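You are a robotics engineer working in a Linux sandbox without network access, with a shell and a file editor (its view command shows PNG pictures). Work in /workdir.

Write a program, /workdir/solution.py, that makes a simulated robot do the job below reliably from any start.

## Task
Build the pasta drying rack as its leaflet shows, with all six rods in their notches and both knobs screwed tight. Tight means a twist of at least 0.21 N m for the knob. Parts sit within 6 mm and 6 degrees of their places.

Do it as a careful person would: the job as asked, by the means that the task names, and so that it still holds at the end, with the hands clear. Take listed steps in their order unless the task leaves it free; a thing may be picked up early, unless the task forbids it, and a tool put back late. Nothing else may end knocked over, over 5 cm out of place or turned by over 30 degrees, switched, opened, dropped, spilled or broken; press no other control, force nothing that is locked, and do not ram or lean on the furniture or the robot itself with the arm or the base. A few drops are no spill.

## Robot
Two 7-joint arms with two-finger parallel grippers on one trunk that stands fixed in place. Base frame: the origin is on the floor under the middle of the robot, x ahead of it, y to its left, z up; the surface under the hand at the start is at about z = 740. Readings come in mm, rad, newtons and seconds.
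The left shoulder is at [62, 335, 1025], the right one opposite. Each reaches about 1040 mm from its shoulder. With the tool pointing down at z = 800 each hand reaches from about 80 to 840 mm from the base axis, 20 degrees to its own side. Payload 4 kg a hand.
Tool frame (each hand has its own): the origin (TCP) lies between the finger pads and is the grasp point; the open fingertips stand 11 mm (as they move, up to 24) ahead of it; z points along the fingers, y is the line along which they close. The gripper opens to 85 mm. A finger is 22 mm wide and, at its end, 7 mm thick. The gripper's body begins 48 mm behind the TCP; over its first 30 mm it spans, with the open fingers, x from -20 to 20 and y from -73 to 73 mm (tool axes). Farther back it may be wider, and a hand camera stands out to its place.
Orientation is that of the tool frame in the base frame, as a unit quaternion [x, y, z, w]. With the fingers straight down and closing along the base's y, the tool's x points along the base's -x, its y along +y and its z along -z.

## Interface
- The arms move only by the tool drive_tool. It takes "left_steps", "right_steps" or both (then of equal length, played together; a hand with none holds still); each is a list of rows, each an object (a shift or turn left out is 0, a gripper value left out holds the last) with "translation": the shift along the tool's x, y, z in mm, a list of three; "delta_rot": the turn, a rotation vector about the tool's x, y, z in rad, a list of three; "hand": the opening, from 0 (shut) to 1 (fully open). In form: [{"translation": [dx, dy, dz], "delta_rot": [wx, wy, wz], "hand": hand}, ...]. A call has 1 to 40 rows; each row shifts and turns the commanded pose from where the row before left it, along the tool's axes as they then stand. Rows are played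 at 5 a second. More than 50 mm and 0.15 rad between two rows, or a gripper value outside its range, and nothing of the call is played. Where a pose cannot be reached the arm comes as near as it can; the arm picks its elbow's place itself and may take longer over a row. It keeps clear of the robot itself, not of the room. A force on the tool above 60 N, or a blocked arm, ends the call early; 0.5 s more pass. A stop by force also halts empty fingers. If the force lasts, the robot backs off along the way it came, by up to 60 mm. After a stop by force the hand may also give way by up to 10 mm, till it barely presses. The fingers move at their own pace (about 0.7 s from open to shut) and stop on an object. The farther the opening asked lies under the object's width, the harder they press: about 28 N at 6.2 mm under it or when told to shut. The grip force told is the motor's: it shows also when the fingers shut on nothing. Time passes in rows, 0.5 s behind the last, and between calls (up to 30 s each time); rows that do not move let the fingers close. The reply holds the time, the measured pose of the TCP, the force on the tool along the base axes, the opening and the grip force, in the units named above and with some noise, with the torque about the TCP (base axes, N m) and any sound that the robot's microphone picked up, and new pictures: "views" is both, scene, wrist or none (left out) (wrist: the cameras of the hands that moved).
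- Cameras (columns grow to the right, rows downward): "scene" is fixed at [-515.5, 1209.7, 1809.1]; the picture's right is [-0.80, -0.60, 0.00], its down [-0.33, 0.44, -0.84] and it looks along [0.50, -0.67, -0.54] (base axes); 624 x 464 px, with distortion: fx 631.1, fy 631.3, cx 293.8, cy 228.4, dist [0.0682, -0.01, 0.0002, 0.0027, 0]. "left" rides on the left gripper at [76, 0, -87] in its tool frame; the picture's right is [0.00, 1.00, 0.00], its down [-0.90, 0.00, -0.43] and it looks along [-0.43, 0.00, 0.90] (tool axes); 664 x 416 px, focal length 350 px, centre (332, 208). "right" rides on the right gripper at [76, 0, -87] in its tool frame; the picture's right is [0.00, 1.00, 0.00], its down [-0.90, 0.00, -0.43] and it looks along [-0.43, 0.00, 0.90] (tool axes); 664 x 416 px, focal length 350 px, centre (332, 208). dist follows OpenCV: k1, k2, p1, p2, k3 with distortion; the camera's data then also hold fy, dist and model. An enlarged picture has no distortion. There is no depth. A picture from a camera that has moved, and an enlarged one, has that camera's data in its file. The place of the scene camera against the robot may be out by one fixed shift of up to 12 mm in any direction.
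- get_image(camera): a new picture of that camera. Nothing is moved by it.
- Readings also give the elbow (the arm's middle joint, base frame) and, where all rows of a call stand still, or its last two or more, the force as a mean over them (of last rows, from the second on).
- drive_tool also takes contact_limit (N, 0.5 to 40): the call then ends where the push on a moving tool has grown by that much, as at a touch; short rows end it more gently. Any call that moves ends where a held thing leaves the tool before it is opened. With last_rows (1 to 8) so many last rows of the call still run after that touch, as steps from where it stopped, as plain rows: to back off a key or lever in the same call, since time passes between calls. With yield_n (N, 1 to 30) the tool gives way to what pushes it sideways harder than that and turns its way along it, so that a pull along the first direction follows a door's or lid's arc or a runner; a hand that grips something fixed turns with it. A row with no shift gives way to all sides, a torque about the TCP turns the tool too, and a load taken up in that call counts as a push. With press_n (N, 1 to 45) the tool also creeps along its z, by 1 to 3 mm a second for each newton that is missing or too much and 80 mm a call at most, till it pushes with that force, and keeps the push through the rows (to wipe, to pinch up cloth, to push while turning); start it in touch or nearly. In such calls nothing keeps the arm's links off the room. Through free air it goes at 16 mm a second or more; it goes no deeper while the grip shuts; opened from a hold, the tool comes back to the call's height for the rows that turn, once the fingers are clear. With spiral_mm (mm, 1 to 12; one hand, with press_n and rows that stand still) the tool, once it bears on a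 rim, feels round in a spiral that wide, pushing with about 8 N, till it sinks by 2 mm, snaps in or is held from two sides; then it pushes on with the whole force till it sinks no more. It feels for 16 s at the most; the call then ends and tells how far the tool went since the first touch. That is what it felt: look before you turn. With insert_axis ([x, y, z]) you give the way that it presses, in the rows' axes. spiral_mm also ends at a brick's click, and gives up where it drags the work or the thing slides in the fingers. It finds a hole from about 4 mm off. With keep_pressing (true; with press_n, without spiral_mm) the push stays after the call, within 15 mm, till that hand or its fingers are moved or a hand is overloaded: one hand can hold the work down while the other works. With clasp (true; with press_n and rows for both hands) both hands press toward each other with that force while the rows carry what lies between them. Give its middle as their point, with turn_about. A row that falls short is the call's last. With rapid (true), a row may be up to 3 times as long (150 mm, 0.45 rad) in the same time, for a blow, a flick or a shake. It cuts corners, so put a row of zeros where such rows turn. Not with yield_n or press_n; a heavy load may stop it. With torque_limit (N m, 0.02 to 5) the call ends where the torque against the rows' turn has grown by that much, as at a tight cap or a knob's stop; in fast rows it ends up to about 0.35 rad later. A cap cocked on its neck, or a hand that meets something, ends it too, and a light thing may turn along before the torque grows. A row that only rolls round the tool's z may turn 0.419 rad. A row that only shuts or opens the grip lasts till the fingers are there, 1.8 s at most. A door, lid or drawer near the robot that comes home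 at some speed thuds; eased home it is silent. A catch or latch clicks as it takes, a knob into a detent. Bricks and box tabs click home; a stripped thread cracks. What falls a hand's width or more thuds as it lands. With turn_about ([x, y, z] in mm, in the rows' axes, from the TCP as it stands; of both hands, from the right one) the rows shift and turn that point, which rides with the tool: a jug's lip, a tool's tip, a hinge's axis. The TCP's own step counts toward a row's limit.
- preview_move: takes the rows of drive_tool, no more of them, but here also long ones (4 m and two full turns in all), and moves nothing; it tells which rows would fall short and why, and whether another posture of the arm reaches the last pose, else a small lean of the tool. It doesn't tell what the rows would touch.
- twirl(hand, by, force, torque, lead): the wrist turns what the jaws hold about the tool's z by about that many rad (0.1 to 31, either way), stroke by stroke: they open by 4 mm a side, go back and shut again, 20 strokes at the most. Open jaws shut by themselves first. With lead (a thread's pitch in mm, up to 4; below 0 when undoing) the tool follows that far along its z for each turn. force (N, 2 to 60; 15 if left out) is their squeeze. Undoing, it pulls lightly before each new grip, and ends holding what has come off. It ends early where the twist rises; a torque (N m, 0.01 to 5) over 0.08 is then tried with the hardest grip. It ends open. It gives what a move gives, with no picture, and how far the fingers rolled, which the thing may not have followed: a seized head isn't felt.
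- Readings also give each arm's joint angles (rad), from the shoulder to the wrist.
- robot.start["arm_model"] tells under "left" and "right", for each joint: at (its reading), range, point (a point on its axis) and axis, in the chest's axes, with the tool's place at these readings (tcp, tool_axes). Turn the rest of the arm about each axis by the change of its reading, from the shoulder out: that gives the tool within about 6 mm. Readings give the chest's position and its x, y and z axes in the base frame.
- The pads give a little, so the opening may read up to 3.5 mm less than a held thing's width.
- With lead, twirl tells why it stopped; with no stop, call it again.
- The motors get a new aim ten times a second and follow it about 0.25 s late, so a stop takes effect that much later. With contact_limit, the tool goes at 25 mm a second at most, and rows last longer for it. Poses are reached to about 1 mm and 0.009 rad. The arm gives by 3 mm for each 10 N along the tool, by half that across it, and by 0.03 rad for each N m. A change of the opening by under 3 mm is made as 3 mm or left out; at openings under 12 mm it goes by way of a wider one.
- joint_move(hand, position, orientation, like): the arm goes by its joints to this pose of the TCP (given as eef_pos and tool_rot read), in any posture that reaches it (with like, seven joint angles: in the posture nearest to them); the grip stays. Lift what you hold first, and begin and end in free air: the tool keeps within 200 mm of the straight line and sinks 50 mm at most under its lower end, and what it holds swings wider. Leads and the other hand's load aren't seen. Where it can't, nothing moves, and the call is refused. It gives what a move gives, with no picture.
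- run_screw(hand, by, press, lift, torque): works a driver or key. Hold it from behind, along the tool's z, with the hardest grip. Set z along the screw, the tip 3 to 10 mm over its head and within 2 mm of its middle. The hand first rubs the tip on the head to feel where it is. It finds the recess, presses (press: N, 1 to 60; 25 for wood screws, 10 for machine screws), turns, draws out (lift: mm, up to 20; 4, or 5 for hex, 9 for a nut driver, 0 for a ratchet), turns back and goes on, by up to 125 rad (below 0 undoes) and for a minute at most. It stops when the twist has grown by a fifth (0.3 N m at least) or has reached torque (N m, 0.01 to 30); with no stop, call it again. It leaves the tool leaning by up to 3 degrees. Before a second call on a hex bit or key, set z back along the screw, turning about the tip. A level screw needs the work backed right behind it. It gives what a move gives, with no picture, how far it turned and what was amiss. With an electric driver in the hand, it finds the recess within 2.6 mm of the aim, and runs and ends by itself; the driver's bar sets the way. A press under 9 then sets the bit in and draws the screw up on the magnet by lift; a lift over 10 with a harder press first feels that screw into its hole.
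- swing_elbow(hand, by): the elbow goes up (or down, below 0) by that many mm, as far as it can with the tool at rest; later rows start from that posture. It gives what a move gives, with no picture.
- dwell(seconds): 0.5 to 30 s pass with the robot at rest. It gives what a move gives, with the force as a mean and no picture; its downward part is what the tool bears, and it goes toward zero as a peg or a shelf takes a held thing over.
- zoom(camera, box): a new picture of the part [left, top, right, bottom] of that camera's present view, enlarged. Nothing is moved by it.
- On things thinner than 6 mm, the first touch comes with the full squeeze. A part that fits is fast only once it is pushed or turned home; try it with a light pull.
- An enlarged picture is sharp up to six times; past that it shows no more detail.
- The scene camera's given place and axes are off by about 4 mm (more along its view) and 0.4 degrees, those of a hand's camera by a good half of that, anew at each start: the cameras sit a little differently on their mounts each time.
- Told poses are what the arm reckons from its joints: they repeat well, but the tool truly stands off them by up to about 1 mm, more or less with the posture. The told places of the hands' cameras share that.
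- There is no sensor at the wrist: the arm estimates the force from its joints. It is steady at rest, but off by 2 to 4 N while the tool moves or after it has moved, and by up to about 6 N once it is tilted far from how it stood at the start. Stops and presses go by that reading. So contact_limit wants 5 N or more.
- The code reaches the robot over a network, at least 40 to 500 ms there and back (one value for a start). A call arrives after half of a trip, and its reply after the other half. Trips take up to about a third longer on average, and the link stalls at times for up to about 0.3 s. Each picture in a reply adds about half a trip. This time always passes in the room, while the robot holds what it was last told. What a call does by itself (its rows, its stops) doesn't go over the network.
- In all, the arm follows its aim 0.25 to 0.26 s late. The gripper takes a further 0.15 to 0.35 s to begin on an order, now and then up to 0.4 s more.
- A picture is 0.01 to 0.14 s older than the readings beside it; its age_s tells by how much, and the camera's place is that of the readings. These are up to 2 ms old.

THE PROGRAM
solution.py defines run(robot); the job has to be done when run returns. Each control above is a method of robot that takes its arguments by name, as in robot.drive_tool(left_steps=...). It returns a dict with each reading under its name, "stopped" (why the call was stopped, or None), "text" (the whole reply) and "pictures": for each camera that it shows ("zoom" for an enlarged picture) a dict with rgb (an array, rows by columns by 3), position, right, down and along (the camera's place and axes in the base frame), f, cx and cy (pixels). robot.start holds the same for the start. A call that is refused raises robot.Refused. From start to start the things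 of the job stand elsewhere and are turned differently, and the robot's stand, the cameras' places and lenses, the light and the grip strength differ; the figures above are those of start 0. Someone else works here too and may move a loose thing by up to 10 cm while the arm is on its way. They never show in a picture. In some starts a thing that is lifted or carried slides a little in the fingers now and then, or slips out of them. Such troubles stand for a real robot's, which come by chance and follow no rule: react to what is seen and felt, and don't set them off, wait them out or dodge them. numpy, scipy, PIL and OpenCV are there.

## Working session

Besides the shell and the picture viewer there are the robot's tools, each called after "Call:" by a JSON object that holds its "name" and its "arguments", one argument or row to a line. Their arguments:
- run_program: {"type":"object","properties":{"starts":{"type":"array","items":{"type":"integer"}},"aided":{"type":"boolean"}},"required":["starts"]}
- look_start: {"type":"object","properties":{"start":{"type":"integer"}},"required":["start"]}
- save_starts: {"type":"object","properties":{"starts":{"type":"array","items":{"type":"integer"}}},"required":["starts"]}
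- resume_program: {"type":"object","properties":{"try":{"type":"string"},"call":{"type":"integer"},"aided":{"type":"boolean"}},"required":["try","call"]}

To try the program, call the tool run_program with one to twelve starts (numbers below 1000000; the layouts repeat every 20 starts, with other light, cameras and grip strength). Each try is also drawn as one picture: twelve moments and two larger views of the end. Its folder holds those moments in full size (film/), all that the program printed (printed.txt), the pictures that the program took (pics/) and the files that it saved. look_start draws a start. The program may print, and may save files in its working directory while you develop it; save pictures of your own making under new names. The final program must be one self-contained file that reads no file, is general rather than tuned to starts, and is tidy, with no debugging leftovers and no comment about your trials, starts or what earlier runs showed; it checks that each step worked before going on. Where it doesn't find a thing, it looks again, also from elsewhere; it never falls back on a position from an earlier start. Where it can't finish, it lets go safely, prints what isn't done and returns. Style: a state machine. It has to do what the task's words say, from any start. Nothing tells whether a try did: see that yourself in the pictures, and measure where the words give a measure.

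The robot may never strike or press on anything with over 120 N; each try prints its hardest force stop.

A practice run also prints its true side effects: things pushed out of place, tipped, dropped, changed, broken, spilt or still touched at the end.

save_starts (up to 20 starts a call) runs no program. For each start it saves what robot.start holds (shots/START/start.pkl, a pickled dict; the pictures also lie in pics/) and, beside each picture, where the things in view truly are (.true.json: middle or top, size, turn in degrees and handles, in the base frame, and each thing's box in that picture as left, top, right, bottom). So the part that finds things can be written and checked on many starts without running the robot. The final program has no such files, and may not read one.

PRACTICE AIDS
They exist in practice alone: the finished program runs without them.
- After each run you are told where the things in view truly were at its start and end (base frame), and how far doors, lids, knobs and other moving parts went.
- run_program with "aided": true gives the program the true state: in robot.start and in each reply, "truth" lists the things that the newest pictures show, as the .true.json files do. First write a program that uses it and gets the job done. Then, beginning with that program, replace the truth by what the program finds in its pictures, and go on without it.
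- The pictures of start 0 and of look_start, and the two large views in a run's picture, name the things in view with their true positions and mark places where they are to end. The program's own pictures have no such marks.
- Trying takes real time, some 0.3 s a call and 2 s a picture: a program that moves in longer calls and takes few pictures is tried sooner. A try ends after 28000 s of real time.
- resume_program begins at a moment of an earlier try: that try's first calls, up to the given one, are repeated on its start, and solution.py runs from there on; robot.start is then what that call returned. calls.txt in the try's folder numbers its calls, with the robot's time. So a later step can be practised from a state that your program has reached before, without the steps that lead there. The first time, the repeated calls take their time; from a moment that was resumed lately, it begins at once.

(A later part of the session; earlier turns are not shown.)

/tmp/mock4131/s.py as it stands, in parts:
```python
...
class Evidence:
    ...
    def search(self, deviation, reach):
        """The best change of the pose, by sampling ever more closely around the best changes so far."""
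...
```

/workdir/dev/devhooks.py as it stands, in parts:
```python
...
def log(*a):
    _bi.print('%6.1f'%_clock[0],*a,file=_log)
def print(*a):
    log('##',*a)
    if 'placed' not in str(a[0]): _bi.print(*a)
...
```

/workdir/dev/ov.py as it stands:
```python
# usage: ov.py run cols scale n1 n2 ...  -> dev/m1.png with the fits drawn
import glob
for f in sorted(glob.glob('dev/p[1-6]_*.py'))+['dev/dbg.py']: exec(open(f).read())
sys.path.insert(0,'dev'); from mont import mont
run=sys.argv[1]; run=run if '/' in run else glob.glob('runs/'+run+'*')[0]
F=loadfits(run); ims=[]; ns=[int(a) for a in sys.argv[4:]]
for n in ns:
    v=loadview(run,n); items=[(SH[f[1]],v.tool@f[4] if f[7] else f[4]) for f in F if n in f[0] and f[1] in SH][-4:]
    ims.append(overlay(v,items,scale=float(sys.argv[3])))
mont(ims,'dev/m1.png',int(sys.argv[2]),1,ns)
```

View /workdir/dev/m1.png

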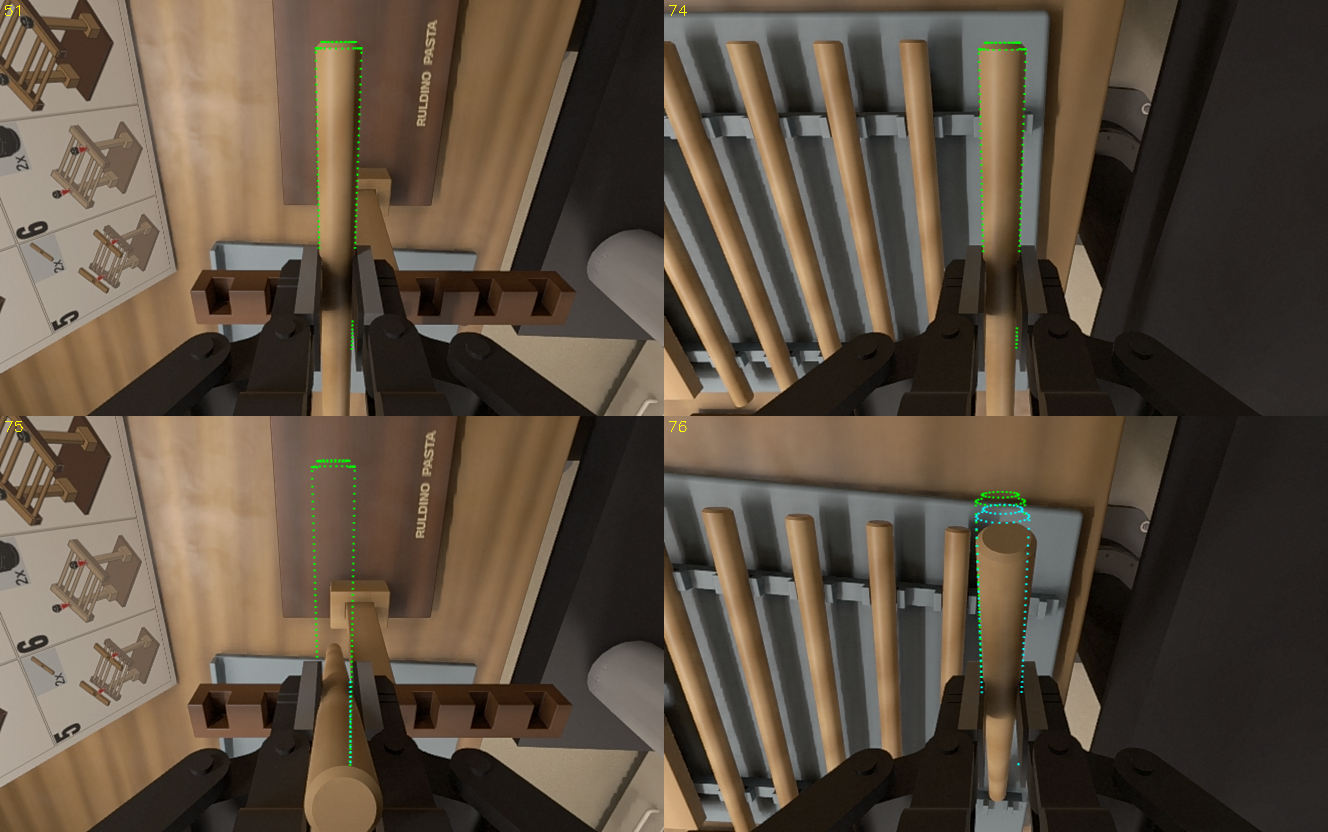

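```bash
cd /workdir && python3 - <<'E'
import re,glob
for s in range(40,48):
    print('==',s); st=''
    for l in open(f'runs/018_start{s}/log.txt'):
        if 'STATE' in l: st=l.split()[2]
        m=re.search(r'fit (\w+)\* .* d \[(.*)\] sup (\S+)',l)
        if m:
            d=[float(x) for x in m[2].split()]
            if max(map(abs,d[:3]))>1.6 or max(map(abs,d[3:]))>1.5 or float(m[3])<0.66: print(st,l.strip()[:150])
E
```

```text
== 40
pick 204.8    fit post* [18] [-27.5, -0.1, -4.8] [89.9, 0.2, -128.9] d [-0.07 0.50 -2.24 1.14 0.11 0.01] sup 0.87 len 158
align 220.5    fit post* [19] [-28.7, -0.2, -6.3] [89.9, 0.2, -130.4] d [-0.10 0.39 1.85 -1.44 0.02 0.01] sup 0.97 len 157
insert 248.7    fit post* [22] [-29.4, -0.1, -7.1] [89.9, 0.2, -130.6] d [0.11 0.13 1.01 -0.30 0.05 -0.02] sup 0.39 len 149
insert 248.7    fit post* [22] [-24.0, -0.0, 0.7] [89.9, 0.2, -125.5] d [0.13 -2.35 -8.20 4.81 -0.03 -0.01] sup 0.49 len 167
align 297.5    fit post* [28] [-27.5, -0.1, -6.8] [89.9, 0.6, -135.2] d [0.04 -1.23 -1.61 -0.54 -0.03 0.00] sup 0.92 len 145
insert 316.4    fit post* [31] [-27.8, -0.2, -7.1] [89.9, 0.6, -135.9] d [-0.04 0.02 0.40 -0.68 0.01 0.00] sup 0.39 len 144
insert 316.4    fit post* [31] [-19.9, -0.1, 1.5] [90.0, 0.7, -132.9] d [-0.03 -0.41 -11.30 2.32 -0.07 0.00] sup 0.47 len 175
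align 429.7    fit arm* [45] [-1.0, -0.1, 17.8] [89.7, -0.1, 179.2] d [-0.20 -0.59 -1.70 -0.62 -0.05 0.25] sup 0.88 len 335
pick 1307.2    fit rod* [128] [-35.8, -0.3, 12.1] [90.3, 0.3, -86.0] d [-0.34 2.34 -6.93 3.78 -0.07 -0.01] sup 0.56 len 155
pick 1307.2    fit rod* [128] [-34.5, -0.3, 16.3] [90.0, 0.3, -75.6] d [-0.31 -1.90 -8.19 14.19 0.17 -0.02] sup 0.62 len 156
align 1315.3    fit rod* [129] [-36.2, -0.1, 18.0] [90.0, 0.3, -75.0] d [0.16 -1.17 2.09 0.54 0.02 0.00] sup 0.60 len 148
align 1315.3    fit rod* [129] [-40.1, 0.3, 36.6] [89.9, 0.4, -64.3] d [0.43 -18.30 10.43 11.30 0.11 -0.01] sup 0.80 len 157
insert 1384.8    fit rod* [139] [-39.0, -0.1, 13.7] [-90.0, 0.2, -90.0] d [-0.03 -0.27 3.08 0.17 0.03 -0.00] sup 0.94 len 170
== 41
insert 225.8    fit post* [21] [-26.9, -0.7, -3.1] [90.2, 0.5, -125.6] d [-0.17 0.40 -3.39 2.21 -0.16 0.01] sup 0.42 len 194
insert 225.8    fit post* [21] [-24.1, -0.6, 0.8] [90.0, 0.3, -124.3] d [-0.02 -1.01 -7.99 3.60 0.02 0.00] sup 0.52 len 199
insert 288.1    fit post* [29] [-26.5, -0.4, -5.6] [90.1, -0.1, -127.8] d [-0.01 0.98 -3.20 2.36 0.10 0.00] sup 0.36 len 159
insert 288.1    fit post* [29] [-22.7, -0.3, -0.4] [90.1, -0.0, -127.5] d [0.01 -0.54 -9.43 2.67 0.07 0.00] sup 0.47 len 174
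align 702.9    fit rod* [75] [-42.6, -0.7, 15.7] [89.6, -0.1, -93.2] d [-0.58 -2.86 0.44 -3.11 0.32 -0.00] sup 0.16 len 191
align 702.9    fit rod* [75] [-54.4, 0.7, 32.8] [90.3, 0.1, -125.8] d [0.80 -20.01 12.21 -35.69 -0.47 0.01] sup 0.24 len 262
lay_down 712.3    fit rod* [76] [-49.8, -0.1, 10.9] [89.6, -0.1, -87.0] d [0.02 1.96 7.58 3.11 0.31 0.00] sup 0.63 len 138
lay_down 712.3    fit rod* [76] [-51.7, 0.1, 7.1] [89.7, -0.1, -84.8] d [0.16 5.72 9.50 5.33 0.18 0.00] sup 0.66 len 128
== 42
insert 225.3    fit post* [21] [-27.5, -0.0, -9.1] [89.9, -0.0, -133.8] d [-0.03 -0.10 -0.60 -0.11 -0.10 -0.00] sup 0.40 len 155
insert 225.3    fit post* [21] [-22.9, 0.0, 0.3] [89.8, -0.1, -128.7] d [0.05 -3.66 -10.37 4.98 0.01 -0.00] sup 0.45 len 165
pick 264.0    fit post* [26] [-29.1, -0.2, -10.7] [90.3, -0.1, -133.4] d [-0.20 0.97 2.24 1.09 0.05 0.02] sup 0.88 len 147
insert 299.5    fit post* [29] [-27.7, -0.1, -11.4] [90.0, -0.4, -133.9] d [0.04 0.39 0.08 0.44 0.04 -0.01] sup 0.34 len 155
insert 299.5    fit post* [29] [-20.7, -0.1, -3.4] [90.1, -0.3, -131.3] d [0.00 -0.43 -10.51 3.05 -0.04 0.00] sup 0.42 len 169
align 348.5    fit arm* [35] [-1.4, -0.0, 16.7] [89.6, -0.3, 180.0] d [0.03 -0.76 -2.13 -0.03 0.11 0.08] sup 0.89 len 336
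lay_down 697.9    fit rod* [64] [-42.7, -0.0, 13.7] [-90.1, -0.1, -91.2] d [-0.22 0.53 -0.33 -2.01 -0.05 -0.00] sup 0.86 len 159
== 43
pick 187.7    fit post* [18] [-27.9, -0.1, -4.7] [89.8, 0.0, -128.3] d [-0.14 0.55 -2.29 1.51 0.03 0.02] sup 0.87 len 158
align 202.6    fit post* [19] [-29.7, -0.4, -4.1] [89.9, 0.1, -129.5] d [-0.24 -1.68 1.03 -1.18 -0.09 0.02] sup 0.95 len 179
insert 212.7    fit post* [21] [-26.4, -0.3, -2.0] [89.8, -0.0, -127.0] d [-0.04 0.40 -3.87 2.36 0.15 0.01] sup 0.42 len 192
insert 212.7    fit post* [21] [-23.4, -0.3, 3.2] [89.7, -0.1, -126.0] d [-0.01 -1.65 -9.44 3.37 0.20 0.00] sup 0.52 len 200
pick 248.8    fit post* [26] [-21.0, -0.4, -2.3] [90.1, 0.3, -131.6] d [-0.47 0.06 -8.38 3.38 -0.12 0.06] sup 0.77 len 182
align 260.8    fit post* [27] [-27.1, -0.4, -9.3] [90.0, 0.1, -133.9] d [0.14 1.15 9.17 -2.34 0.20 -0.05] sup 0.74 len 167
insert 277.5    fit post* [29] [-27.2, -0.5, -9.3] [90.1, 0.2, -134.4] d [-0.03 -0.11 -0.18 -0.23 -0.13 0.01] sup 0.40 len 171
insert 277.5    fit post* [29] [-20.2, -0.4, -0.6] [90.0, 0.1, -131.0] d [0.00 -1.45 -11.31 3.09 -0.03 0.00] sup 0.47 len 197
align 1328.0    fit rod* [133] [-41.8, -0.3, 16.9] [89.4, 0.1, -92.2] d [-0.22 -4.00 -0.26 -1.87 0.26 0.00] sup 0.80 len 169
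lay_down 1335.8    fit rod* [134] [-42.0, -0.1, 14.3] [89.7, 0.1, -89.8] d [0.26 2.56 0.30 2.32 -0.27 -0.00] sup 0.91 len 163
align 1446.8    fit rod* [145] [-42.4, -0.5, 17.4] [89.6, 0.1, -93.0] d [-0.24 -3.94 -0.22 -2.54 0.32 0.00] sup 0.77 len 185
== 44
insert 246.6    fit post* [21] [-24.2, 0.0, -2.8] [90.3, -0.1, -126.8] d [-0.12 0.82 -5.53 3.05 -0.15 0.01] sup 0.40 len 167
insert 246.6    fit post* [21] [-22.5, 0.2, 3.2] [90.3, -0.1, -127.1] d [0.08 -2.65 -10.72 2.73 -0.06 -0.01] sup 0.50 len 173
insert 348.4    fit post* [31] [-30.5, 0.1, -8.2] [90.0, -0.2, -130.6] d [0.05 -0.01 2.25 -1.00 0.12 -0.01] sup 0.43 len 150
insert 348.4    fit post* [31] [-21.8, 0.1, 0.2] [90.0, -0.2, -127.1] d [0.06 -1.00 -9.83 2.48 0.12 -0.01] sup 0.49 len 173
== 45
insert 205.4    fit post* [21] [-24.7, 0.1, -2.6] [89.9, 0.2, -126.7] d [0.05 0.59 -5.55 2.93 -0.10 -0.00] sup 0.41 len 167
insert 205.4    fit post* [21] [-20.9, 0.0, 1.5] [89.9, 0.2, -128.3] d [0.04 -0.15 -11.01 1.30 -0.06 -0.01] sup 0.51 len 174
pick 243.2    fit post* [26] [-27.7, -0.0, -4.6] [90.2, -0.1, -128.5] d [-0.03 0.58 -2.57 1.06 0.16 0.01] sup 0.89 len 158
insert 360.3    fit post* [39] [-27.5, 0.1, -3.4] [90.2, -0.1, -127.8] d [-0.00 1.11 -1.81 1.72 -0.04 -0.00] sup 0.38 len 159
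insert 360.3    fit post* [39] [-21.1, 0.1, 2.0] [90.2, -0.1, -127.1] d [-0.01 1.04 -10.16 2.41 -0.06 0.00] sup 0.49 len 174
align 1491.3    fit rod* [139] [-42.5, 0.1, 13.0] [90.0, 0.1, -89.1] d [0.20 0.69 0.21 1.52 0.03 0.00] sup 0.88 len 156
align 1635.1    fit rod* [151] [-41.8, -0.0, 12.9] [90.1, 0.0, -88.3] d [0.13 0.06 0.16 1.78 0.10 0.00] sup 0.88 len 153
== 46
align 198.2    fit post* [19] [-28.9, 0.1, -5.4] [89.9, 0.0, -130.5] d [-0.01 -0.75 -1.73 -1.13 0.04 0.01] sup 0.91 len 153
insert 215.9    fit post* [21] [-28.8, 0.1, -4.9] [89.9, 0.1, -131.4] d [-0.04 -0.43 -0.45 -1.00 -0.04 0.01] sup 0.42 len 149
insert 215.9    fit post* [21] [-18.2, 0.2, 0.7] [89.9, 0.1, -131.6] d [0.09 2.13 -12.09 -1.21 -0.05 -0.01] sup 0.52 len 175
align 265.4    fit post* [27] [-29.4, 0.4, -4.1] [90.1, -0.4, -130.0] d [0.30 -1.70 -2.19 -0.78 0.03 -0.03] sup 0.91 len 183
insert 409.9    fit post* [41] [-28.4, 0.5, -3.0] [90.0, -0.5, -128.7] d [0.01 0.47 -1.47 1.39 0.11 -0.00] sup 0.45 len 188
insert 409.9    fit post* [41] [-23.1, 0.4, 3.2] [90.1, -0.4, -126.9] d [-0.03 -0.91 -9.44 3.12 0.09 -0.00] sup 0.52 len 203
align 1186.7    fit rod* [111] [-41.6, 0.4, 11.4] [89.9, 0.0, -90.5] d [0.26 1.65 -0.03 0.15 0.15 0.00] sup 0.87 len 156
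== 47
insert 216.8    fit post* [21] [-27.9, -0.7, -4.4] [90.2, -0.0, -127.3] d [-0.04 0.25 -2.99 1.84 -0.04 0.00] sup 0.48 len 189
insert 216.8    fit post* [21] [-25.3, -0.5, 1.6] [90.1, -0.1, -124.8] d [0.11 -2.67 -8.78 4.34 0.12 -0.01] sup 0.53 len 197
pick 254.7    fit post* [26] [-23.2, -0.5, -3.8] [89.9, 0.3, -132.1] d [-0.53 -0.20 -6.23 2.76 0.16 0.07] sup 0.82 len 192
align 267.6    fit post* [27] [-25.9, -0.6, -7.9] [89.9, 0.3, -135.7] d [-0.05 1.28 4.83 -3.59 -0.01 -0.02] sup 0.71 len 182
insert 303.5    fit post* [31] [-23.9, -0.6, -6.7] [90.0, 0.4, -135.2] d [0.05 0.62 -2.41 0.75 -0.09 0.00] sup 0.71 len 190
insert 327.9    fit post* [33] [-24.2, -0.5, -6.7] [90.0, 0.4, -135.0] d [0.08 0.39 -2.10 0.97 -0.09 -0.00] sup 0.66 len 190
insert 327.9    fit post* [33] [-14.6, -0.5, 1.8] [90.0, 0.4, -135.9] d [0.04 1.40 -14.93 0.05 -0.12 -0.01] sup 0.65 len 209
insert 349.7    fit post* [36] [-24.3, -0.7, -7.4] [90.0, 0.4, -135.4] d [-0.08 0.07 -0.15 0.43 -0.11 0.01] sup 0.45 len 186
insert 349.7    fit post* [36] [-19.5, -0.6, 1.4] [90.0, 0.4, -130.9] d [0.00 -2.57 -9.76 4.90 -0.06 0.00] sup 0.52 len 207
```

```bash
cd /workdir && awk '$1>225 && $1<420' runs/018_start46/log.txt | grep -v creep | cut -c1-190
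```

```text
 225.3   jump left [587.4, 305.4, 1092.5] [119.4, 49.9, -179.9] dq 0.03 dt 2.9
 230.4   jump left [470.3, 355.6, 849.3] [179.5, -40.1, -179.2] dq 0.02 dt 5.1
 234.2    best post [24, 25] [496.5, 355.4, 764.7] [90.1, 0.4, 90.1] d [-0.08 -0.25 -0.47 0.08 0.10 0.17] sup 0.92 len 489
 234.2 STATE pick call 112
 242.0   descended [[0.21, 0.6, -0.14]] dt 5.8
 243.8   guarded left left [ 0.  -0.7 -0.6] F [ 0.5  0.  -0.2]
 250.2    fit post* [26] [-30.0, 0.1, -6.8] [90.1, -0.3, -129.3] d [0.11 0.45 0.84 0.47 0.03 -0.01] sup 0.95 len 151
 250.2 STATE align call 127
 252.9   jump left [499.5, 348.0, 1100.1] [176.6, -6.5, -171.8] dq 0.01 dt 2.7
 258.2   jump left [454.6, 197.5, 990.7] [59.9, 1.5, -150.6] dq 0.02 dt 5.3
 263.4   jump left [362.3, 96.8, 903.9] [-60.6, 50.7, 179.7] dq 0.04 dt 5.2
 265.4    fit post* [27] [-29.4, 0.4, -4.1] [90.1, -0.4, -130.0] d [0.30 -1.70 -2.19 -0.78 0.03 -0.03] sup 0.91 len 183
 265.4    fit base [27] [456.7, 163.4, 794.1] [29.6, 0.1, 0.0] d [0.15 -1.89 -0.18 0.01 0.02 0.30] sup 0.88 len 460
 267.6    fit post* [28] [-29.6, 0.4, -4.1] [90.1, -0.4, -130.2] d [0.04 -0.10 0.12 -0.17 0.02 -0.01] sup 0.85 len 183
 267.6    fit base [27, 28] [456.7, 163.4, 794.1] [29.7, 0.1, 0.0] d [0.05 -0.02 0.03 0.01 0.03 0.09] sup 0.87 len 777
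 268.6 STATE insert call 137
 277.7   descended [[-0.66, 0.19, 0.41]] dt 9.1
 279.5    STOP left stopped in row 6 (left hand): the force on the tool changed by as much as was asked; the commanded pose now lies on the row's line, as far along as th
 279.5   guarded left left [-0.8  1.2 33.8] F [-0.6  3.8 -1.5]
 280.6    fit post* [29] [-30.3, 0.4, -4.7] [90.1, -0.4, -130.6] d [-0.01 -0.08 0.88 -0.41 0.03 0.00] sup 0.84 len 179
 290.7   descended [[-0.31, 0.5, 0.11]] dt 9.1
 292.6    STOP left stopped in row 6 (left hand): the force on the tool changed by as much as was asked; the commanded pose now lies on the row's line, as far along as th
 292.6   guarded left left [ 0.   0.4 33.8] F [-0.7  1.3 -0.6]
 293.7    fit post* [30] [-30.0, 0.5, -4.4] [90.1, -0.4, -130.6] d [0.06 -0.11 0.47 -0.36 -0.01 -0.00] sup 0.89 len 183
 303.7   descended [[-0.83, 0.64, 0.49]] dt 8.9
 305.5    STOP left stopped in row 6 (left hand): the force on the tool changed by as much as was asked; the commanded pose now lies on the row's line, as far along as th
 305.5   guarded left left [-0.7  0.9 34.1] F [-3.3  2.5  0.4]
 306.6    fit post* [31] [-30.1, 0.5, -4.3] [90.1, -0.4, -130.4] d [0.04 -0.22 0.54 -0.21 -0.02 -0.00] sup 0.87 len 183
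 316.9   descended [[0.74, 0.17, -0.44]] dt 9.3
 318.7    STOP left stopped in row 6 (left hand): the force on the tool changed by as much as was asked; the commanded pose now lies on the row's line, as far along as th
 318.7   guarded left left [ 0.1  0.9 34.4] F [-2.7  2.7 -0.5]
 319.8    fit post* [32] [-30.0, 0.5, -4.4] [90.2, -0.4, -130.5] d [0.04 -0.11 0.51 -0.28 -0.04 -0.00] sup 0.89 len 183
 326.6   descended [[-0.05, 0.03, 0.42]] dt 5.8
 328.4    STOP left stopped in row 5 (left hand): the force on the tool changed by as much as was asked; the commanded pose now lies on the row's line, as far along as th
 328.4   guarded left left [-0.4  0.4 34.7] F [-2.   1.9 -0.6]
 329.5    fit post* [33] [-30.2, 0.4, -4.6] [90.2, -0.3, -130.1] d [0.00 -0.05 0.81 0.11 -0.06 0.01] sup 0.88 len 179
 331.5 STATE align call 209
 332.4   jump left [365.3, 92.8, 906.2] [-60.2, 49.8, 179.5] dq 0.04 dt 0.9
 334.4    fit post* [34] [-29.6, 0.5, -3.4] [90.1, -0.3, -130.1] d [0.03 -0.64 -0.44 0.16 -0.04 0.01] sup 0.83 len 183
 334.4    fit base [34] [456.9, 163.3, 794.1] [30.0, 0.1, 0.1] d [0.10 -0.13 -0.08 0.04 0.01 0.27] sup 0.88 len 485
 336.6    fit post* [35] [-29.8, 0.5, -3.5] [90.1, -0.4, -130.1] d [0.01 0.05 0.22 0.01 0.04 -0.01] sup 0.89 len 183
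 336.6    fit base [34, 35] [456.8, 163.3, 794.1] [30.1, 0.1, 0.1] d [-0.02 0.00 0.02 0.02 -0.00 0.06] sup 0.87 len 866
 337.7 STATE insert call 217
 340.1   descended [[0.24, 0.01, 0.1]] dt 2.4
 341.9    STOP left stopped in row 6 (left hand): the force on the tool changed by as much as was asked; the commanded pose now lies on the row's line, as far along as th
 341.9   guarded left left [-0.3  1.1 34.5] F [-1.6  3.  -1. ]
 343.0    fit post* [36] [-30.1, 0.4, -3.7] [90.2, -0.3, -130.4] d [-0.05 -0.07 0.34 -0.34 -0.10 0.01] sup 0.88 len 183
 353.2   descended [[-0.13, 0.29, 0.19]] dt 9.2
 354.9    STOP left stopped in row 6 (left hand): the force on the tool changed by as much as was asked; the commanded pose now lies on the row's line, as far along as th
 354.9   guarded left left [-0.   1.1 34.2] F [-1.7  0.5 -1.8]
 356.2    fit post* [37] [-30.3, 0.4, -4.0] [90.2, -0.3, -130.3] d [-0.06 0.06 0.66 -0.22 -0.09 0.01] sup 0.88 len 183
 366.2   descended [[1.01, -0.6, -0.11]] dt 9.0
 367.8    STOP left stopped in row 5 (left hand): the force on the tool changed by as much as was asked; the commanded pose now lies on the row's line, as far along as th
 367.8   guarded left left [ 0.2  0.4 36.8] F [-1.1  1.2 -1.6]
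 368.9    fit post* [38] [-29.4, 0.4, -3.5] [90.2, -0.3, -130.0] d [-0.07 0.21 -0.36 0.08 -0.10 -0.00] sup 0.89 len 183
 378.9   descended [[-0.25, 0.06, 0.02]] dt 9.0
 380.6    STOP left stopped in row 6 (left hand): the force on the tool changed by as much as was asked; the commanded pose now lies on the row's line, as far along as th
 380.6   guarded left left [-0.1  0.6 35.2] F [ 0.2  1.1 -1.7]
 381.7    fit post* [39] [-30.1, 0.5, -4.0] [90.1, -0.4, -130.2] d [0.05 0.09 0.56 -0.18 0.03 -0.00] sup 0.89 len 183
 392.0   descended [[0.12, 0.39, -0.41]] dt 9.2
 393.6    STOP left stopped in row 5 (left hand): the force on the tool changed by as much as was asked; the commanded pose now lies on the row's line, as far along as th
 393.6   guarded left left [-0.5  0.4 35. ] F [-2.7  1.  -0.4]
 394.7    fit post* [40] [-30.5, 0.4, -4.3] [90.2, -0.3, -129.7] d [-0.07 0.11 1.02 0.32 -0.07 0.01] sup 0.90 len 179
 404.8   descended [[-0.48, -0.98, 0.13]] dt 9.0
 408.8   guarded left left [-0.8 -0.   0.6] F [-1.9  0.7  0.6]
 409.9    fit post* [41] [-28.4, 0.5, -3.0] [90.0, -0.5, -128.7] d [0.01 0.47 -1.47 1.39 0.11 -0.00] sup 0.45 len 188
 409.9    fit post* [41] [-23.1, 0.4, 3.2] [90.1, -0.4, -126.9] d [-0.03 -0.91 -9.44 3.12 0.09 -0.00] sup 0.52 len 203
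 412.8 STATE check call 300
 416.4    best post [42, 43] [356.5, 106.1, 869.0] [-149.9, 0.1, 0.4] d [-0.17 1.11 0.00 0.56 0.01 0.04] sup 0.77 len 451
 416.4    fit base [42, 43] [456.5, 163.7, 793.8] [30.1, 0.1, 0.1] d [-0.13 0.53 -0.28 0.03 -0.09 0.06] sup 0.76 len 1116
 416.4 ## post placed: [1.7 0.5] 0.77
 416.4 STATE choose call 305
 416.4 STATE approach call 305 notched arm left tilt 8/0 [502.3, 587.4, 762.5] [-119.8, -7.1, 4.4] -> [556.2, 221.2, 948.7] [-149.9, -0.1, -0.1]
```

```bash
cd /workdir && export OMP_NUM_THREADS=1 && python3 dev/ov.py 018_start46 2 1 27 28 29 33 36 41
```

```text
(no output)
```

View /workdir/dev/m1.png

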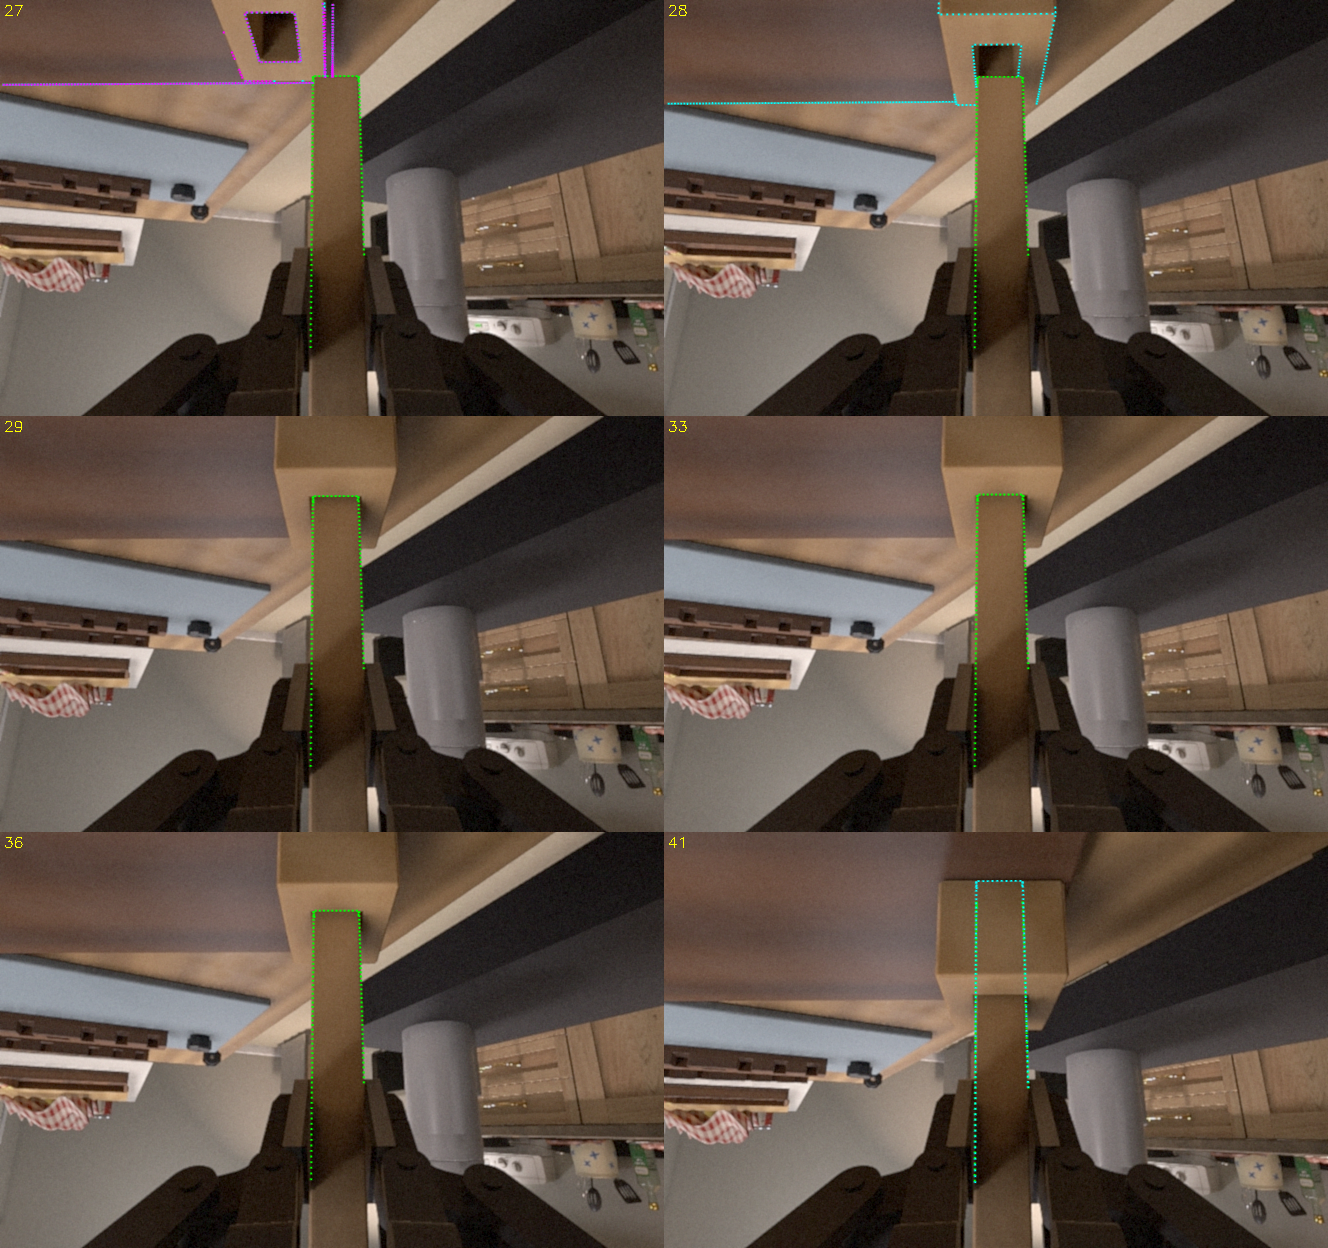

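```bash
cd /workdir && awk '$1>339 && $1<626' runs/018_start43/log.txt | grep -v "creep\|      " | cut -c1-170; grep -n "no way" -B2 -A2 runs/018_start43/calls.txt | cut -c1-400 | head -20
```

```text
 339.2    best arm [38, 39] [447.3, 28.0, 949.8] [96.1, 0.2, -0.2] d [0.09 0.11 0.34 -0.40 0.11 0.05] sup 0.84 len 1248
 339.2    fit post [38, 39] [448.0, 27.6, 870.2] [95.9, 0.2, -0.2] d [-0.11 -0.25 -0.08 -0.07 0.01 -0.24] sup 0.81 len 288
 339.2 ## notched arm placed: [0.5 0.4] 0.84
 339.2 STATE choose call 209
 339.2 STATE approach call 209 notched arm left tilt 22/14 [239.9, 554.9, 758.1] [-173.8, 15.2, 2.3] -> [423.9, 255.9, 950.2] [-84.1, 0.1, -0.1]
 340.8   jump left [439.2, 91.6, 1109.0] [-173.9, -0.7, 179.5] dq 0.04 dt 1.6
 345.0   jump left [449.2, 401.0, 953.9] [-44.4, -9.7, 167.8] dq 0.01 dt 4.2
 349.2   jump left [234.7, 561.1, 844.6] [91.5, 16.7, 164.1] dq 0.01 dt 4.2
 352.7    best arm [40, 41] [239.6, 556.6, 757.1] [-173.9, 17.2, 2.0] d [0.36 -1.75 -0.87 -0.33 2.02 -0.16] sup 0.84 len 1505
 352.7 STATE pick call 217
 358.4   descended [[-0.41, 0.15, 0.24]] dt 2.4
 360.2   guarded left left [1.  0.1 0.5] F [ 0.2 -0.2 -1.6]
 366.2    fit arm* [42] [-1.3, -0.3, 18.8] [-90.0, -0.0, 165.3] d [0.27 -0.06 -0.19 0.28 0.09 0.02] sup 0.85 len 326
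 366.2 STATE align call 228
 371.2   jump left [352.1, 421.6, 950.3] [-45.9, -10.6, 177.8] dq 0.05 dt 5.0
 371.2 ## ALIGN: it found no way there; nothing moved
 371.2 STATE recover call 230
 373.4 STATE lay_down call 232
 378.3   jump left [233.9, 562.7, 844.1] [91.1, 15.9, 162.1] dq 0.02 dt 4.9
 379.4    fit arm* [43] [-1.3, -0.3, 18.9] [-90.0, -0.1, 165.2] d [0.00 -0.03 -0.02 -0.04 0.05 0.00] sup 0.86 len 325
 388.4    STOP left stopped in row 38 (left hand): the force on the tool changed by as much as was asked; the commanded pose now lies on the row's line, as far along as t
 388.4   guarded left left [-1.2 -1.9  3.8] F [-0.8 -1.  -2. ]
 391.9 STATE choose call 240
 391.9 STATE survey call 240
 395.4   jump left [439.1, 535.6, 1425.0] [12.8, -52.9, -167.2] dq 0.02 dt 3.5
 398.9   jump right [536.4, -290.3, 1192.2] [41.6, -24.5, 163.5] dq 0.29 dt 3.5
 403.1   jump right [446.2, -262.1, 1095.4] [-15.0, -22.3, 180.0] dq 0.14 dt 4.2
 406.7   jump right [326.2, -112.1, 1095.4] [-15.0, -22.3, 180.0] dq 0.13 dt 2.5
 412.1   jump right [495.3, -183.9, 1157.8] [-32.1, -16.8, -165.6] dq 0.04 dt 4.3
 415.9   jump right [491.1, -328.6, 1425.0] [-60.3, -34.3, -135.4] dq 0.01 dt 3.8
 418.8   jump left [558.3, 163.4, 1092.7] [-15.0, -22.3, 180.0] dq 0.02 dt 2.9
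 427.0   jump left [366.3, 135.0, 1092.7] [15.0, -22.3, 180.0] dq 0.16 dt 4.6
 431.4   jump left [360.7, 272.4, 1077.3] [-0.3, -12.7, 178.1] dq 0.02 dt 3.3
 434.6   jump left [328.3, 383.4, 1092.7] [-15.0, -22.3, 180.0] dq 0.11 dt 3.2
 438.1   jump left [326.1, 584.3, 1092.7] [-0.0, -22.3, 180.0] dq 0.11 dt 2.5
 441.0   jump left [439.2, 513.4, 1081.7] [-16.4, -31.9, -177.0] dq 0.12 dt 1.8
 442.1    best base [44, 45, 46, 47, 48, 49, 50] [436.2, 142.3, 794.4] [95.9, 0.2, -0.3] d [0.59 -0.80 -0.68 -0.39 0.25 -0.01] sup 0.65 len 8196
 442.1    best base [44, 45, 46, 47, 48, 49, 50] [436.2, 142.2, 794.3] [96.0, 0.2, -0.3] d [-1.09 -1.73 0.31 -0.26 0.20 -0.05] sup 0.65 len 7623
 442.1    best base [44, 45, 46, 47, 48, 49, 50] [432.2, 183.8, 793.6] [96.0, 0.0, -0.0] d [-1.30 -2.09 -0.40 -0.03 0.01 0.01] sup 0.31 len 7698
 442.1    best base [44, 45, 46, 47, 48, 49, 50] [361.8, -376.1, 789.7] [-0.7, 0.2, -0.6] d [-4.20 5.90 -4.34 -0.64 0.18 -0.71] sup 0.31 len 3300
 442.1    best base [44, 45, 46, 47, 48, 49, 50] [440.8, 101.2, 791.6] [95.8, 0.4, -0.2] d [-0.37 -2.03 -2.39 -0.17 0.42 -0.23] sup 0.30 len 7830
 442.1    best board [44, 45, 46, 47, 48, 49, 50] [418.8, 454.8, 749.0] [0.1, 0.2, -0.2] d [-3.21 -1.17 -1.00 -0.17 0.16 0.15] sup 0.74 len 7915
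 442.1    best board [44, 45, 46, 47, 48, 49, 50] [412.5, -163.8, 750.2] [-0.9, 0.1, 0.0] d [2.49 -1.83 0.16 0.02 0.15 -0.92] sup 0.65 len 6427
 442.1    best post [44, 45, 46, 47, 48, 49, 50] [424.7, 256.5, 870.3] [-83.9, -0.5, 0.1] d [0.44 1.21 -1.18 -0.45 -0.28 0.68] sup 0.68 len 1464
 442.1    best arm [44, 45, 46, 47, 48, 49, 50] [448.0, 28.3, 950.0] [95.9, 0.6, -0.2] d [-0.97 -0.84 0.49 0.37 0.16 -0.14] sup 0.76 len 2224
 442.1    best rod [44, 45, 46, 47, 48, 49, 50] [272.3, -161.7, 768.6] [179.2, -2.3, 89.8] d [-0.69 2.62 -0.11 -0.51 -0.07 0.34] sup 0.84 len 1095
 442.1    best rod [44, 45, 46, 47, 48, 49, 50] [382.9, -162.6, 767.3] [179.1, -5.2, 90.7] d [0.18 0.81 0.25 0.31 -0.03 -0.63] sup 0.84 len 1657
 442.1    best rod [44, 45, 46, 47, 48, 49, 50] [456.8, -163.9, 767.8] [179.4, 17.0, 90.7] d [-0.22 1.45 -0.13 0.20 0.06 -0.47] sup 0.77 len 1713
 442.1    best rod [44, 45, 46, 47, 48, 49, 50] [419.9, -163.0, 767.5] [179.4, 12.0, 91.1] d [-0.09 1.04 0.37 0.79 0.20 -0.32] sup 0.78 len 1670
 442.1    best rod [44, 45, 46, 47, 48, 49, 50] [309.0, -162.0, 768.4] [179.1, -2.5, 89.9] d [-0.14 1.22 0.04 -0.08 -0.00 -0.28] sup 0.83 len 1073
 442.1    best rod [44, 45, 46, 47, 48, 49, 50] [345.7, -162.0, 767.2] [179.4, 5.8, 90.8] d [-0.07 1.10 0.36 0.37 0.27 -0.14] sup 0.85 len 1496
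 442.1    best keeper [44, 45, 46, 47, 48, 49, 50] [545.7, -165.7, 764.7] [-0.9, -1.6, -0.3] d [-0.22 -0.10 0.91 -0.20 -1.04 -0.08] sup 0.83 len 2844
 442.1    best keeper [44, 45, 46, 47, 48, 49, 50] [500.3, -165.0, 764.9] [-0.8, 1.2, -0.3] d [-0.44 -0.04 0.93 -0.18 0.76 -0.06] sup 0.79 len 2792
 442.1    best arm [44, 45, 46, 47, 48, 49, 50] [237.9, 553.7, 757.3] [-174.3, 14.8, 1.9] d [0.32 0.99 0.54 0.20 -2.17 -0.03] sup 0.80 len 2268
 442.1    best arm [44, 45, 46, 47, 48, 49, 50] [425.4, 254.7, 952.0] [-84.5, 1.1, -0.3] d [2.59 2.69 1.47 -0.53 1.32 -0.40] sup 0.15 len 2053
 442.1 FOUND 3s 3 built; 2 trays; base [436.2, 142.3, 794.4] [95.9, 0.2, -0.3]
 442.1 STATE choose call 267
 442.1 STATE approach call 267 notched arm left tilt 22/15 [237.9, 553.7, 757.3] [-174.3, 14.8, 1.9] -> [423.5, 257.1, 949.0] [-84.1, -0.2, 0.3]
 459.3   jump left [232.9, 559.9, 843.9] [91.2, 16.3, 164.5] dq 0.02 dt 4.5
 462.6    best arm [51, 52] [238.3, 554.4, 756.5] [-174.2, 16.7, 1.9] d [-0.29 -0.65 -0.92 -0.04 1.83 0.07] sup 0.83 len 1510
 462.6 STATE pick call 274
 471.4   descended [[0.28, -0.36, -0.38]] dt 5.5
 473.1   guarded left left [-0.8  0.  -0.1] F [-1.1 -1.1 -1.7]
 479.2    fit arm* [53] [-1.3, -0.3, 18.3] [-89.8, 0.2, 165.3] d [0.30 -0.32 0.47 0.12 0.09 -0.23] sup 0.86 len 325
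 479.2 STATE align call 289
 484.2   jump left [349.9, 422.0, 948.1] [-46.0, -10.4, 178.0] dq 0.04 dt 5.0
 484.2 ## ALIGN: it found no way there; nothing moved
 484.2 STATE recover call 291
 486.4 STATE lay_down call 293
 491.3   jump left [233.0, 560.3, 843.0] [91.1, 15.9, 162.5] dq 0.04 dt 4.9
 492.4    fit arm* [54] [-1.2, -0.3, 18.3] [-89.8, 0.2, 165.3] d [0.03 -0.05 0.00 -0.05 0.04 -0.00] sup 0.86 len 329
 501.4    STOP left stopped in row 38 (left hand): the force on the tool changed by as much as was asked; the commanded pose now lies on the row's line, as far along as t
 501.4   guarded left left [-0.  -1.6  4.1] F [-1.9 -0.2  0. ]
 505.2 STATE choose call 301
 505.2 STATE survey call 301
 509.4   jump left [439.1, 535.6, 1425.0] [14.1, -53.1, -168.3] dq 0.01 dt 4.2
 512.3   jump right [547.7, -326.9, 1207.6] [-35.1, -25.3, -160.4] dq 0.15 dt 2.9
 515.9   jump right [485.4, -315.9, 1095.4] [-15.0, -22.3, 180.0] dq 0.15 dt 3.6
 519.7   jump right [365.4, -165.9, 1095.4] [-15.0, -22.3, 180.0] dq 0.12 dt 2.8
 524.8   jump right [510.4, -227.7, 1152.4] [-24.0, -19.5, -169.1] dq 0.02 dt 4.0
 528.5   jump right [491.1, -328.6, 1425.0] [-45.1, -44.1, -145.0] dq 0.00 dt 3.7
 531.0   jump left [597.4, 109.5, 1092.7] [-15.0, -22.3, 180.0] dq 0.01 dt 2.5
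 537.2   jump left [405.2, 90.5, 1092.7] [-0.0, -22.3, 180.0] dq 0.14 dt 3.4
 542.8   jump left [365.4, 311.1, 1092.7] [15.0, -22.3, 180.0] dq 0.12 dt 4.6
 547.6   jump left [365.4, 521.1, 1092.7] [15.0, -22.3, 180.0] dq 0.13 dt 3.8
 550.6   jump left [476.2, 450.5, 1081.4] [-0.0, -32.3, 180.0] dq 0.16 dt 1.9
 551.6    best base [55, 56, 57, 58, 59, 60, 61] [435.9, 142.4, 795.0] [95.9, 0.1, -0.2] d [0.11 0.23 0.69 0.05 -0.11 0.01] sup 0.66 len 6567
 551.6    best base [55, 56, 57, 58, 59, 60, 61] [436.0, 142.3, 795.0] [96.0, 0.1, -0.1] d [-4.67 -1.45 1.01 -0.15 0.12 -0.04] sup 0.67 len 6764
 551.6    best base [55, 56, 57, 58, 59, 60, 61] [431.6, 183.0, 794.6] [96.1, 0.0, -0.2] d [-3.77 -1.40 0.59 -0.25 0.01 0.09] sup 0.30 len 7071
 551.6    best base [55, 56, 57, 58, 59, 60, 61] [440.6, 100.8, 795.8] [96.0, 0.3, -0.1] d [1.55 -1.67 1.79 -0.10 0.31 0.04] sup 0.31 len 6834
 551.6    best base [55, 56, 57, 58, 59, 60, 61] [368.1, -378.5, 796.4] [-0.7, 0.1, 0.9] d [-3.95 3.53 2.41 0.85 0.06 -0.66] sup 0.22 len 3440
 551.6    best board [55, 56, 57, 58, 59, 60, 61] [411.7, 454.7, 749.2] [0.0, -0.2, -0.3] d [-10.28 -1.27 -0.79 -0.33 -0.23 0.03] sup 0.59 len 6798
 551.6    best board [55, 56, 57, 58, 59, 60, 61] [411.8, -163.5, 750.7] [-0.8, 0.0, 0.1] d [-2.19 0.55 0.73 0.09 0.02 -0.84] sup 0.63 len 7510
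 551.6    best post [55, 56, 57, 58, 59, 60, 61] [424.3, 256.5, 870.2] [-85.7, -0.3, 0.2] d [0.29 0.90 -2.08 -0.25 -0.23 -1.21] sup 0.68 len 929
 551.6    best arm [55, 56, 57, 58, 59, 60, 61] [447.9, 28.5, 950.6] [96.0, -0.2, -0.3] d [-0.60 -0.59 0.56 0.20 -0.50 -0.10] sup 0.66 len 2201
 551.6    best rod [55, 56, 57, 58, 59, 60, 61] [346.2, -162.9, 769.9] [178.6, 5.6, 88.3] d [-0.69 2.60 -0.96 -2.34 -0.83 0.17] sup 0.76 len 1538
 551.6    best rod [55, 56, 57, 58, 59, 60, 61] [272.0, -161.9, 768.3] [179.1, -2.3, 89.7] d [0.31 -0.26 -0.28 -0.15 -0.03 0.04] sup 0.84 len 888
 551.6    best rod [55, 56, 57, 58, 59, 60, 61] [382.6, -163.1, 766.6] [179.0, -5.3, 89.9] d [0.19 -0.71 -0.47 -0.78 -0.12 0.10] sup 0.79 len 1703
 551.6    best rod [55, 56, 57, 58, 59, 60, 61] [308.8, -162.2, 768.2] [179.1, -2.7, 89.7] d [0.23 -0.13 -0.11 -0.23 -0.05 0.20] sup 0.83 len 1276
 551.6    best keeper [55, 56, 57, 58, 59, 60, 61] [545.4, -165.5, 764.5] [-0.8, -0.5, -0.1] d [-0.32 0.17 -0.28 0.14 1.13 0.09] sup 0.72 len 3420
 551.6    best rod [55, 56, 57, 58, 59, 60, 61] [419.6, -163.6, 766.0] [179.0, 11.2, 90.0] d [0.56 -1.37 -0.57 -1.00 -0.37 0.80] sup 0.76 len 1845
 551.6    best rod [55, 56, 57, 58, 59, 60, 61] [456.7, -164.2, 766.0] [179.2, 16.3, 90.2] d [0.69 -1.69 -0.23 -0.46 -0.14 0.69] sup 0.79 len 1771
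 551.6    best keeper [55, 56, 57, 58, 59, 60, 61] [500.1, -165.0, 764.5] [-0.8, 2.1, 0.1] d [-0.18 0.00 -0.44 0.33 0.90 0.05] sup 0.72 len 3351
 551.6    best arm [55, 56, 57, 58, 59, 60, 61] [237.8, 551.6, 756.9] [-174.3, 15.2, 1.9] d [0.47 1.08 0.34 0.08 -1.37 0.23] sup 0.81 len 1843
 551.6    best arm [55, 56, 57, 58, 59, 60, 61] [424.7, 262.5, 951.9] [-85.0, 1.0, 1.5] d [-5.41 2.69 0.55 1.40 1.13 -0.93] sup 0.08 len 2597
 551.6 FOUND 3s 3 built; 2 trays; base [436.0, 142.3, 795.0] [96.0, 0.1, -0.1]
 551.6 STATE choose call 327
 551.6 STATE approach call 327 notched arm left tilt 22/15 [237.8, 551.6, 756.9] [-174.3, 15.2, 1.9] -> [423.6, 257.0, 949.8] [-84.0, -0.1, 0.1]
 566.8   jump left [360.6, 535.6, 938.7] [46.5, -7.0, 158.0] dq 0.02 dt 3.1
 569.5   jump left [232.7, 557.7, 843.4] [91.1, 16.3, 164.1] dq 0.02 dt 2.7
 573.0    best arm [62, 63] [238.0, 552.7, 756.8] [-174.3, 16.6, 1.8] d [-0.29 -1.11 -0.12 -0.13 1.36 -0.08] sup 0.83 len 1504
 573.0 STATE pick call 335
 581.9   descended [[0.12, 0.08, -0.06]] dt 5.7
 583.6   guarded left left [ 0.1 -0.6 -0.3] F [-0.4 -1.7 -1.3]
 589.7    fit arm* [64] [-0.8, -0.2, 18.5] [-89.8, 0.0, 165.0] d [0.21 -0.20 -0.20 0.13 0.06 -0.19] sup 0.87 len 325
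 589.7 STATE align call 350
 594.5   jump left [355.1, 397.0, 957.3] [-46.0, -17.9, 169.6] dq 0.03 dt 4.8
 599.5   jump left [380.4, 240.3, 1096.2] [-173.8, 15.2, -179.9] dq 0.11 dt 5.0
 601.4   jump left [417.0, 256.5, 1030.9] [-173.8, 15.2, -179.9] dq 0.14 dt 1.9
 603.4    fit arm* [65] [-0.8, -0.2, 18.1] [-89.9, 0.0, 164.9] d [-0.03 -0.09 0.39 -0.04 -0.03 0.11] sup 0.91 len 323
 603.4    fit post [65] [423.4, 256.9, 872.1] [-84.6, 0.0, 0.5] d [-0.14 0.10 -0.22 0.03 0.13 -0.08] sup 0.73 len 262
 605.7    fit arm* [66] [-0.9, -0.2, 18.1] [-90.0, -0.0, 165.0] d [0.01 0.10 -0.07 0.12 0.02 0.05] sup 0.93 len 319
 605.7    fit post [65, 66] [423.7, 256.8, 871.2] [-84.2, 0.1, 0.4] d [0.08 0.28 -0.86 -0.07 0.11 0.44] sup 0.75 len 534
 606.8 STATE insert call 360
 615.1   descended [[-0.94, -0.32, 0.26], [-0.95, -0.27, 0.37]] dt 8.3
 618.5   guarded left left [ 0.  -0.9  1.3] F [-0.6  0.7  1.6]
 619.5    fit arm* [67] [-1.0, -0.1, 18.0] [-90.1, -0.0, 165.2] d [-0.09 0.00 0.15 0.13 -0.02 0.07] sup 0.86 len 314
 622.3 STATE check call 376
 625.7    best arm [68, 69] [423.3, 256.4, 949.2] [-84.3, 0.2, 0.2] d [-0.72 0.27 -0.26 0.27 0.21 0.06] sup 0.84 len 1254
 625.7    fit post [68, 69] [424.1, 256.5, 870.4] [-84.7, -0.1, 0.4] d [0.37 0.30 -0.86 -0.03 -0.18 -0.57] sup 0.83 len 362
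 625.7 ## notched arm placed: [1.1 0.4] 0.84
 625.7 STATE choose call 381
 625.7 STATE approach call 381 rod left tilt 0/0 [419.6, -163.6, 766.0] [179.0, 0.0, 90.0] -> [464.2, 145.2, 953.1] [-174.0, 0.1, 90.1]
```

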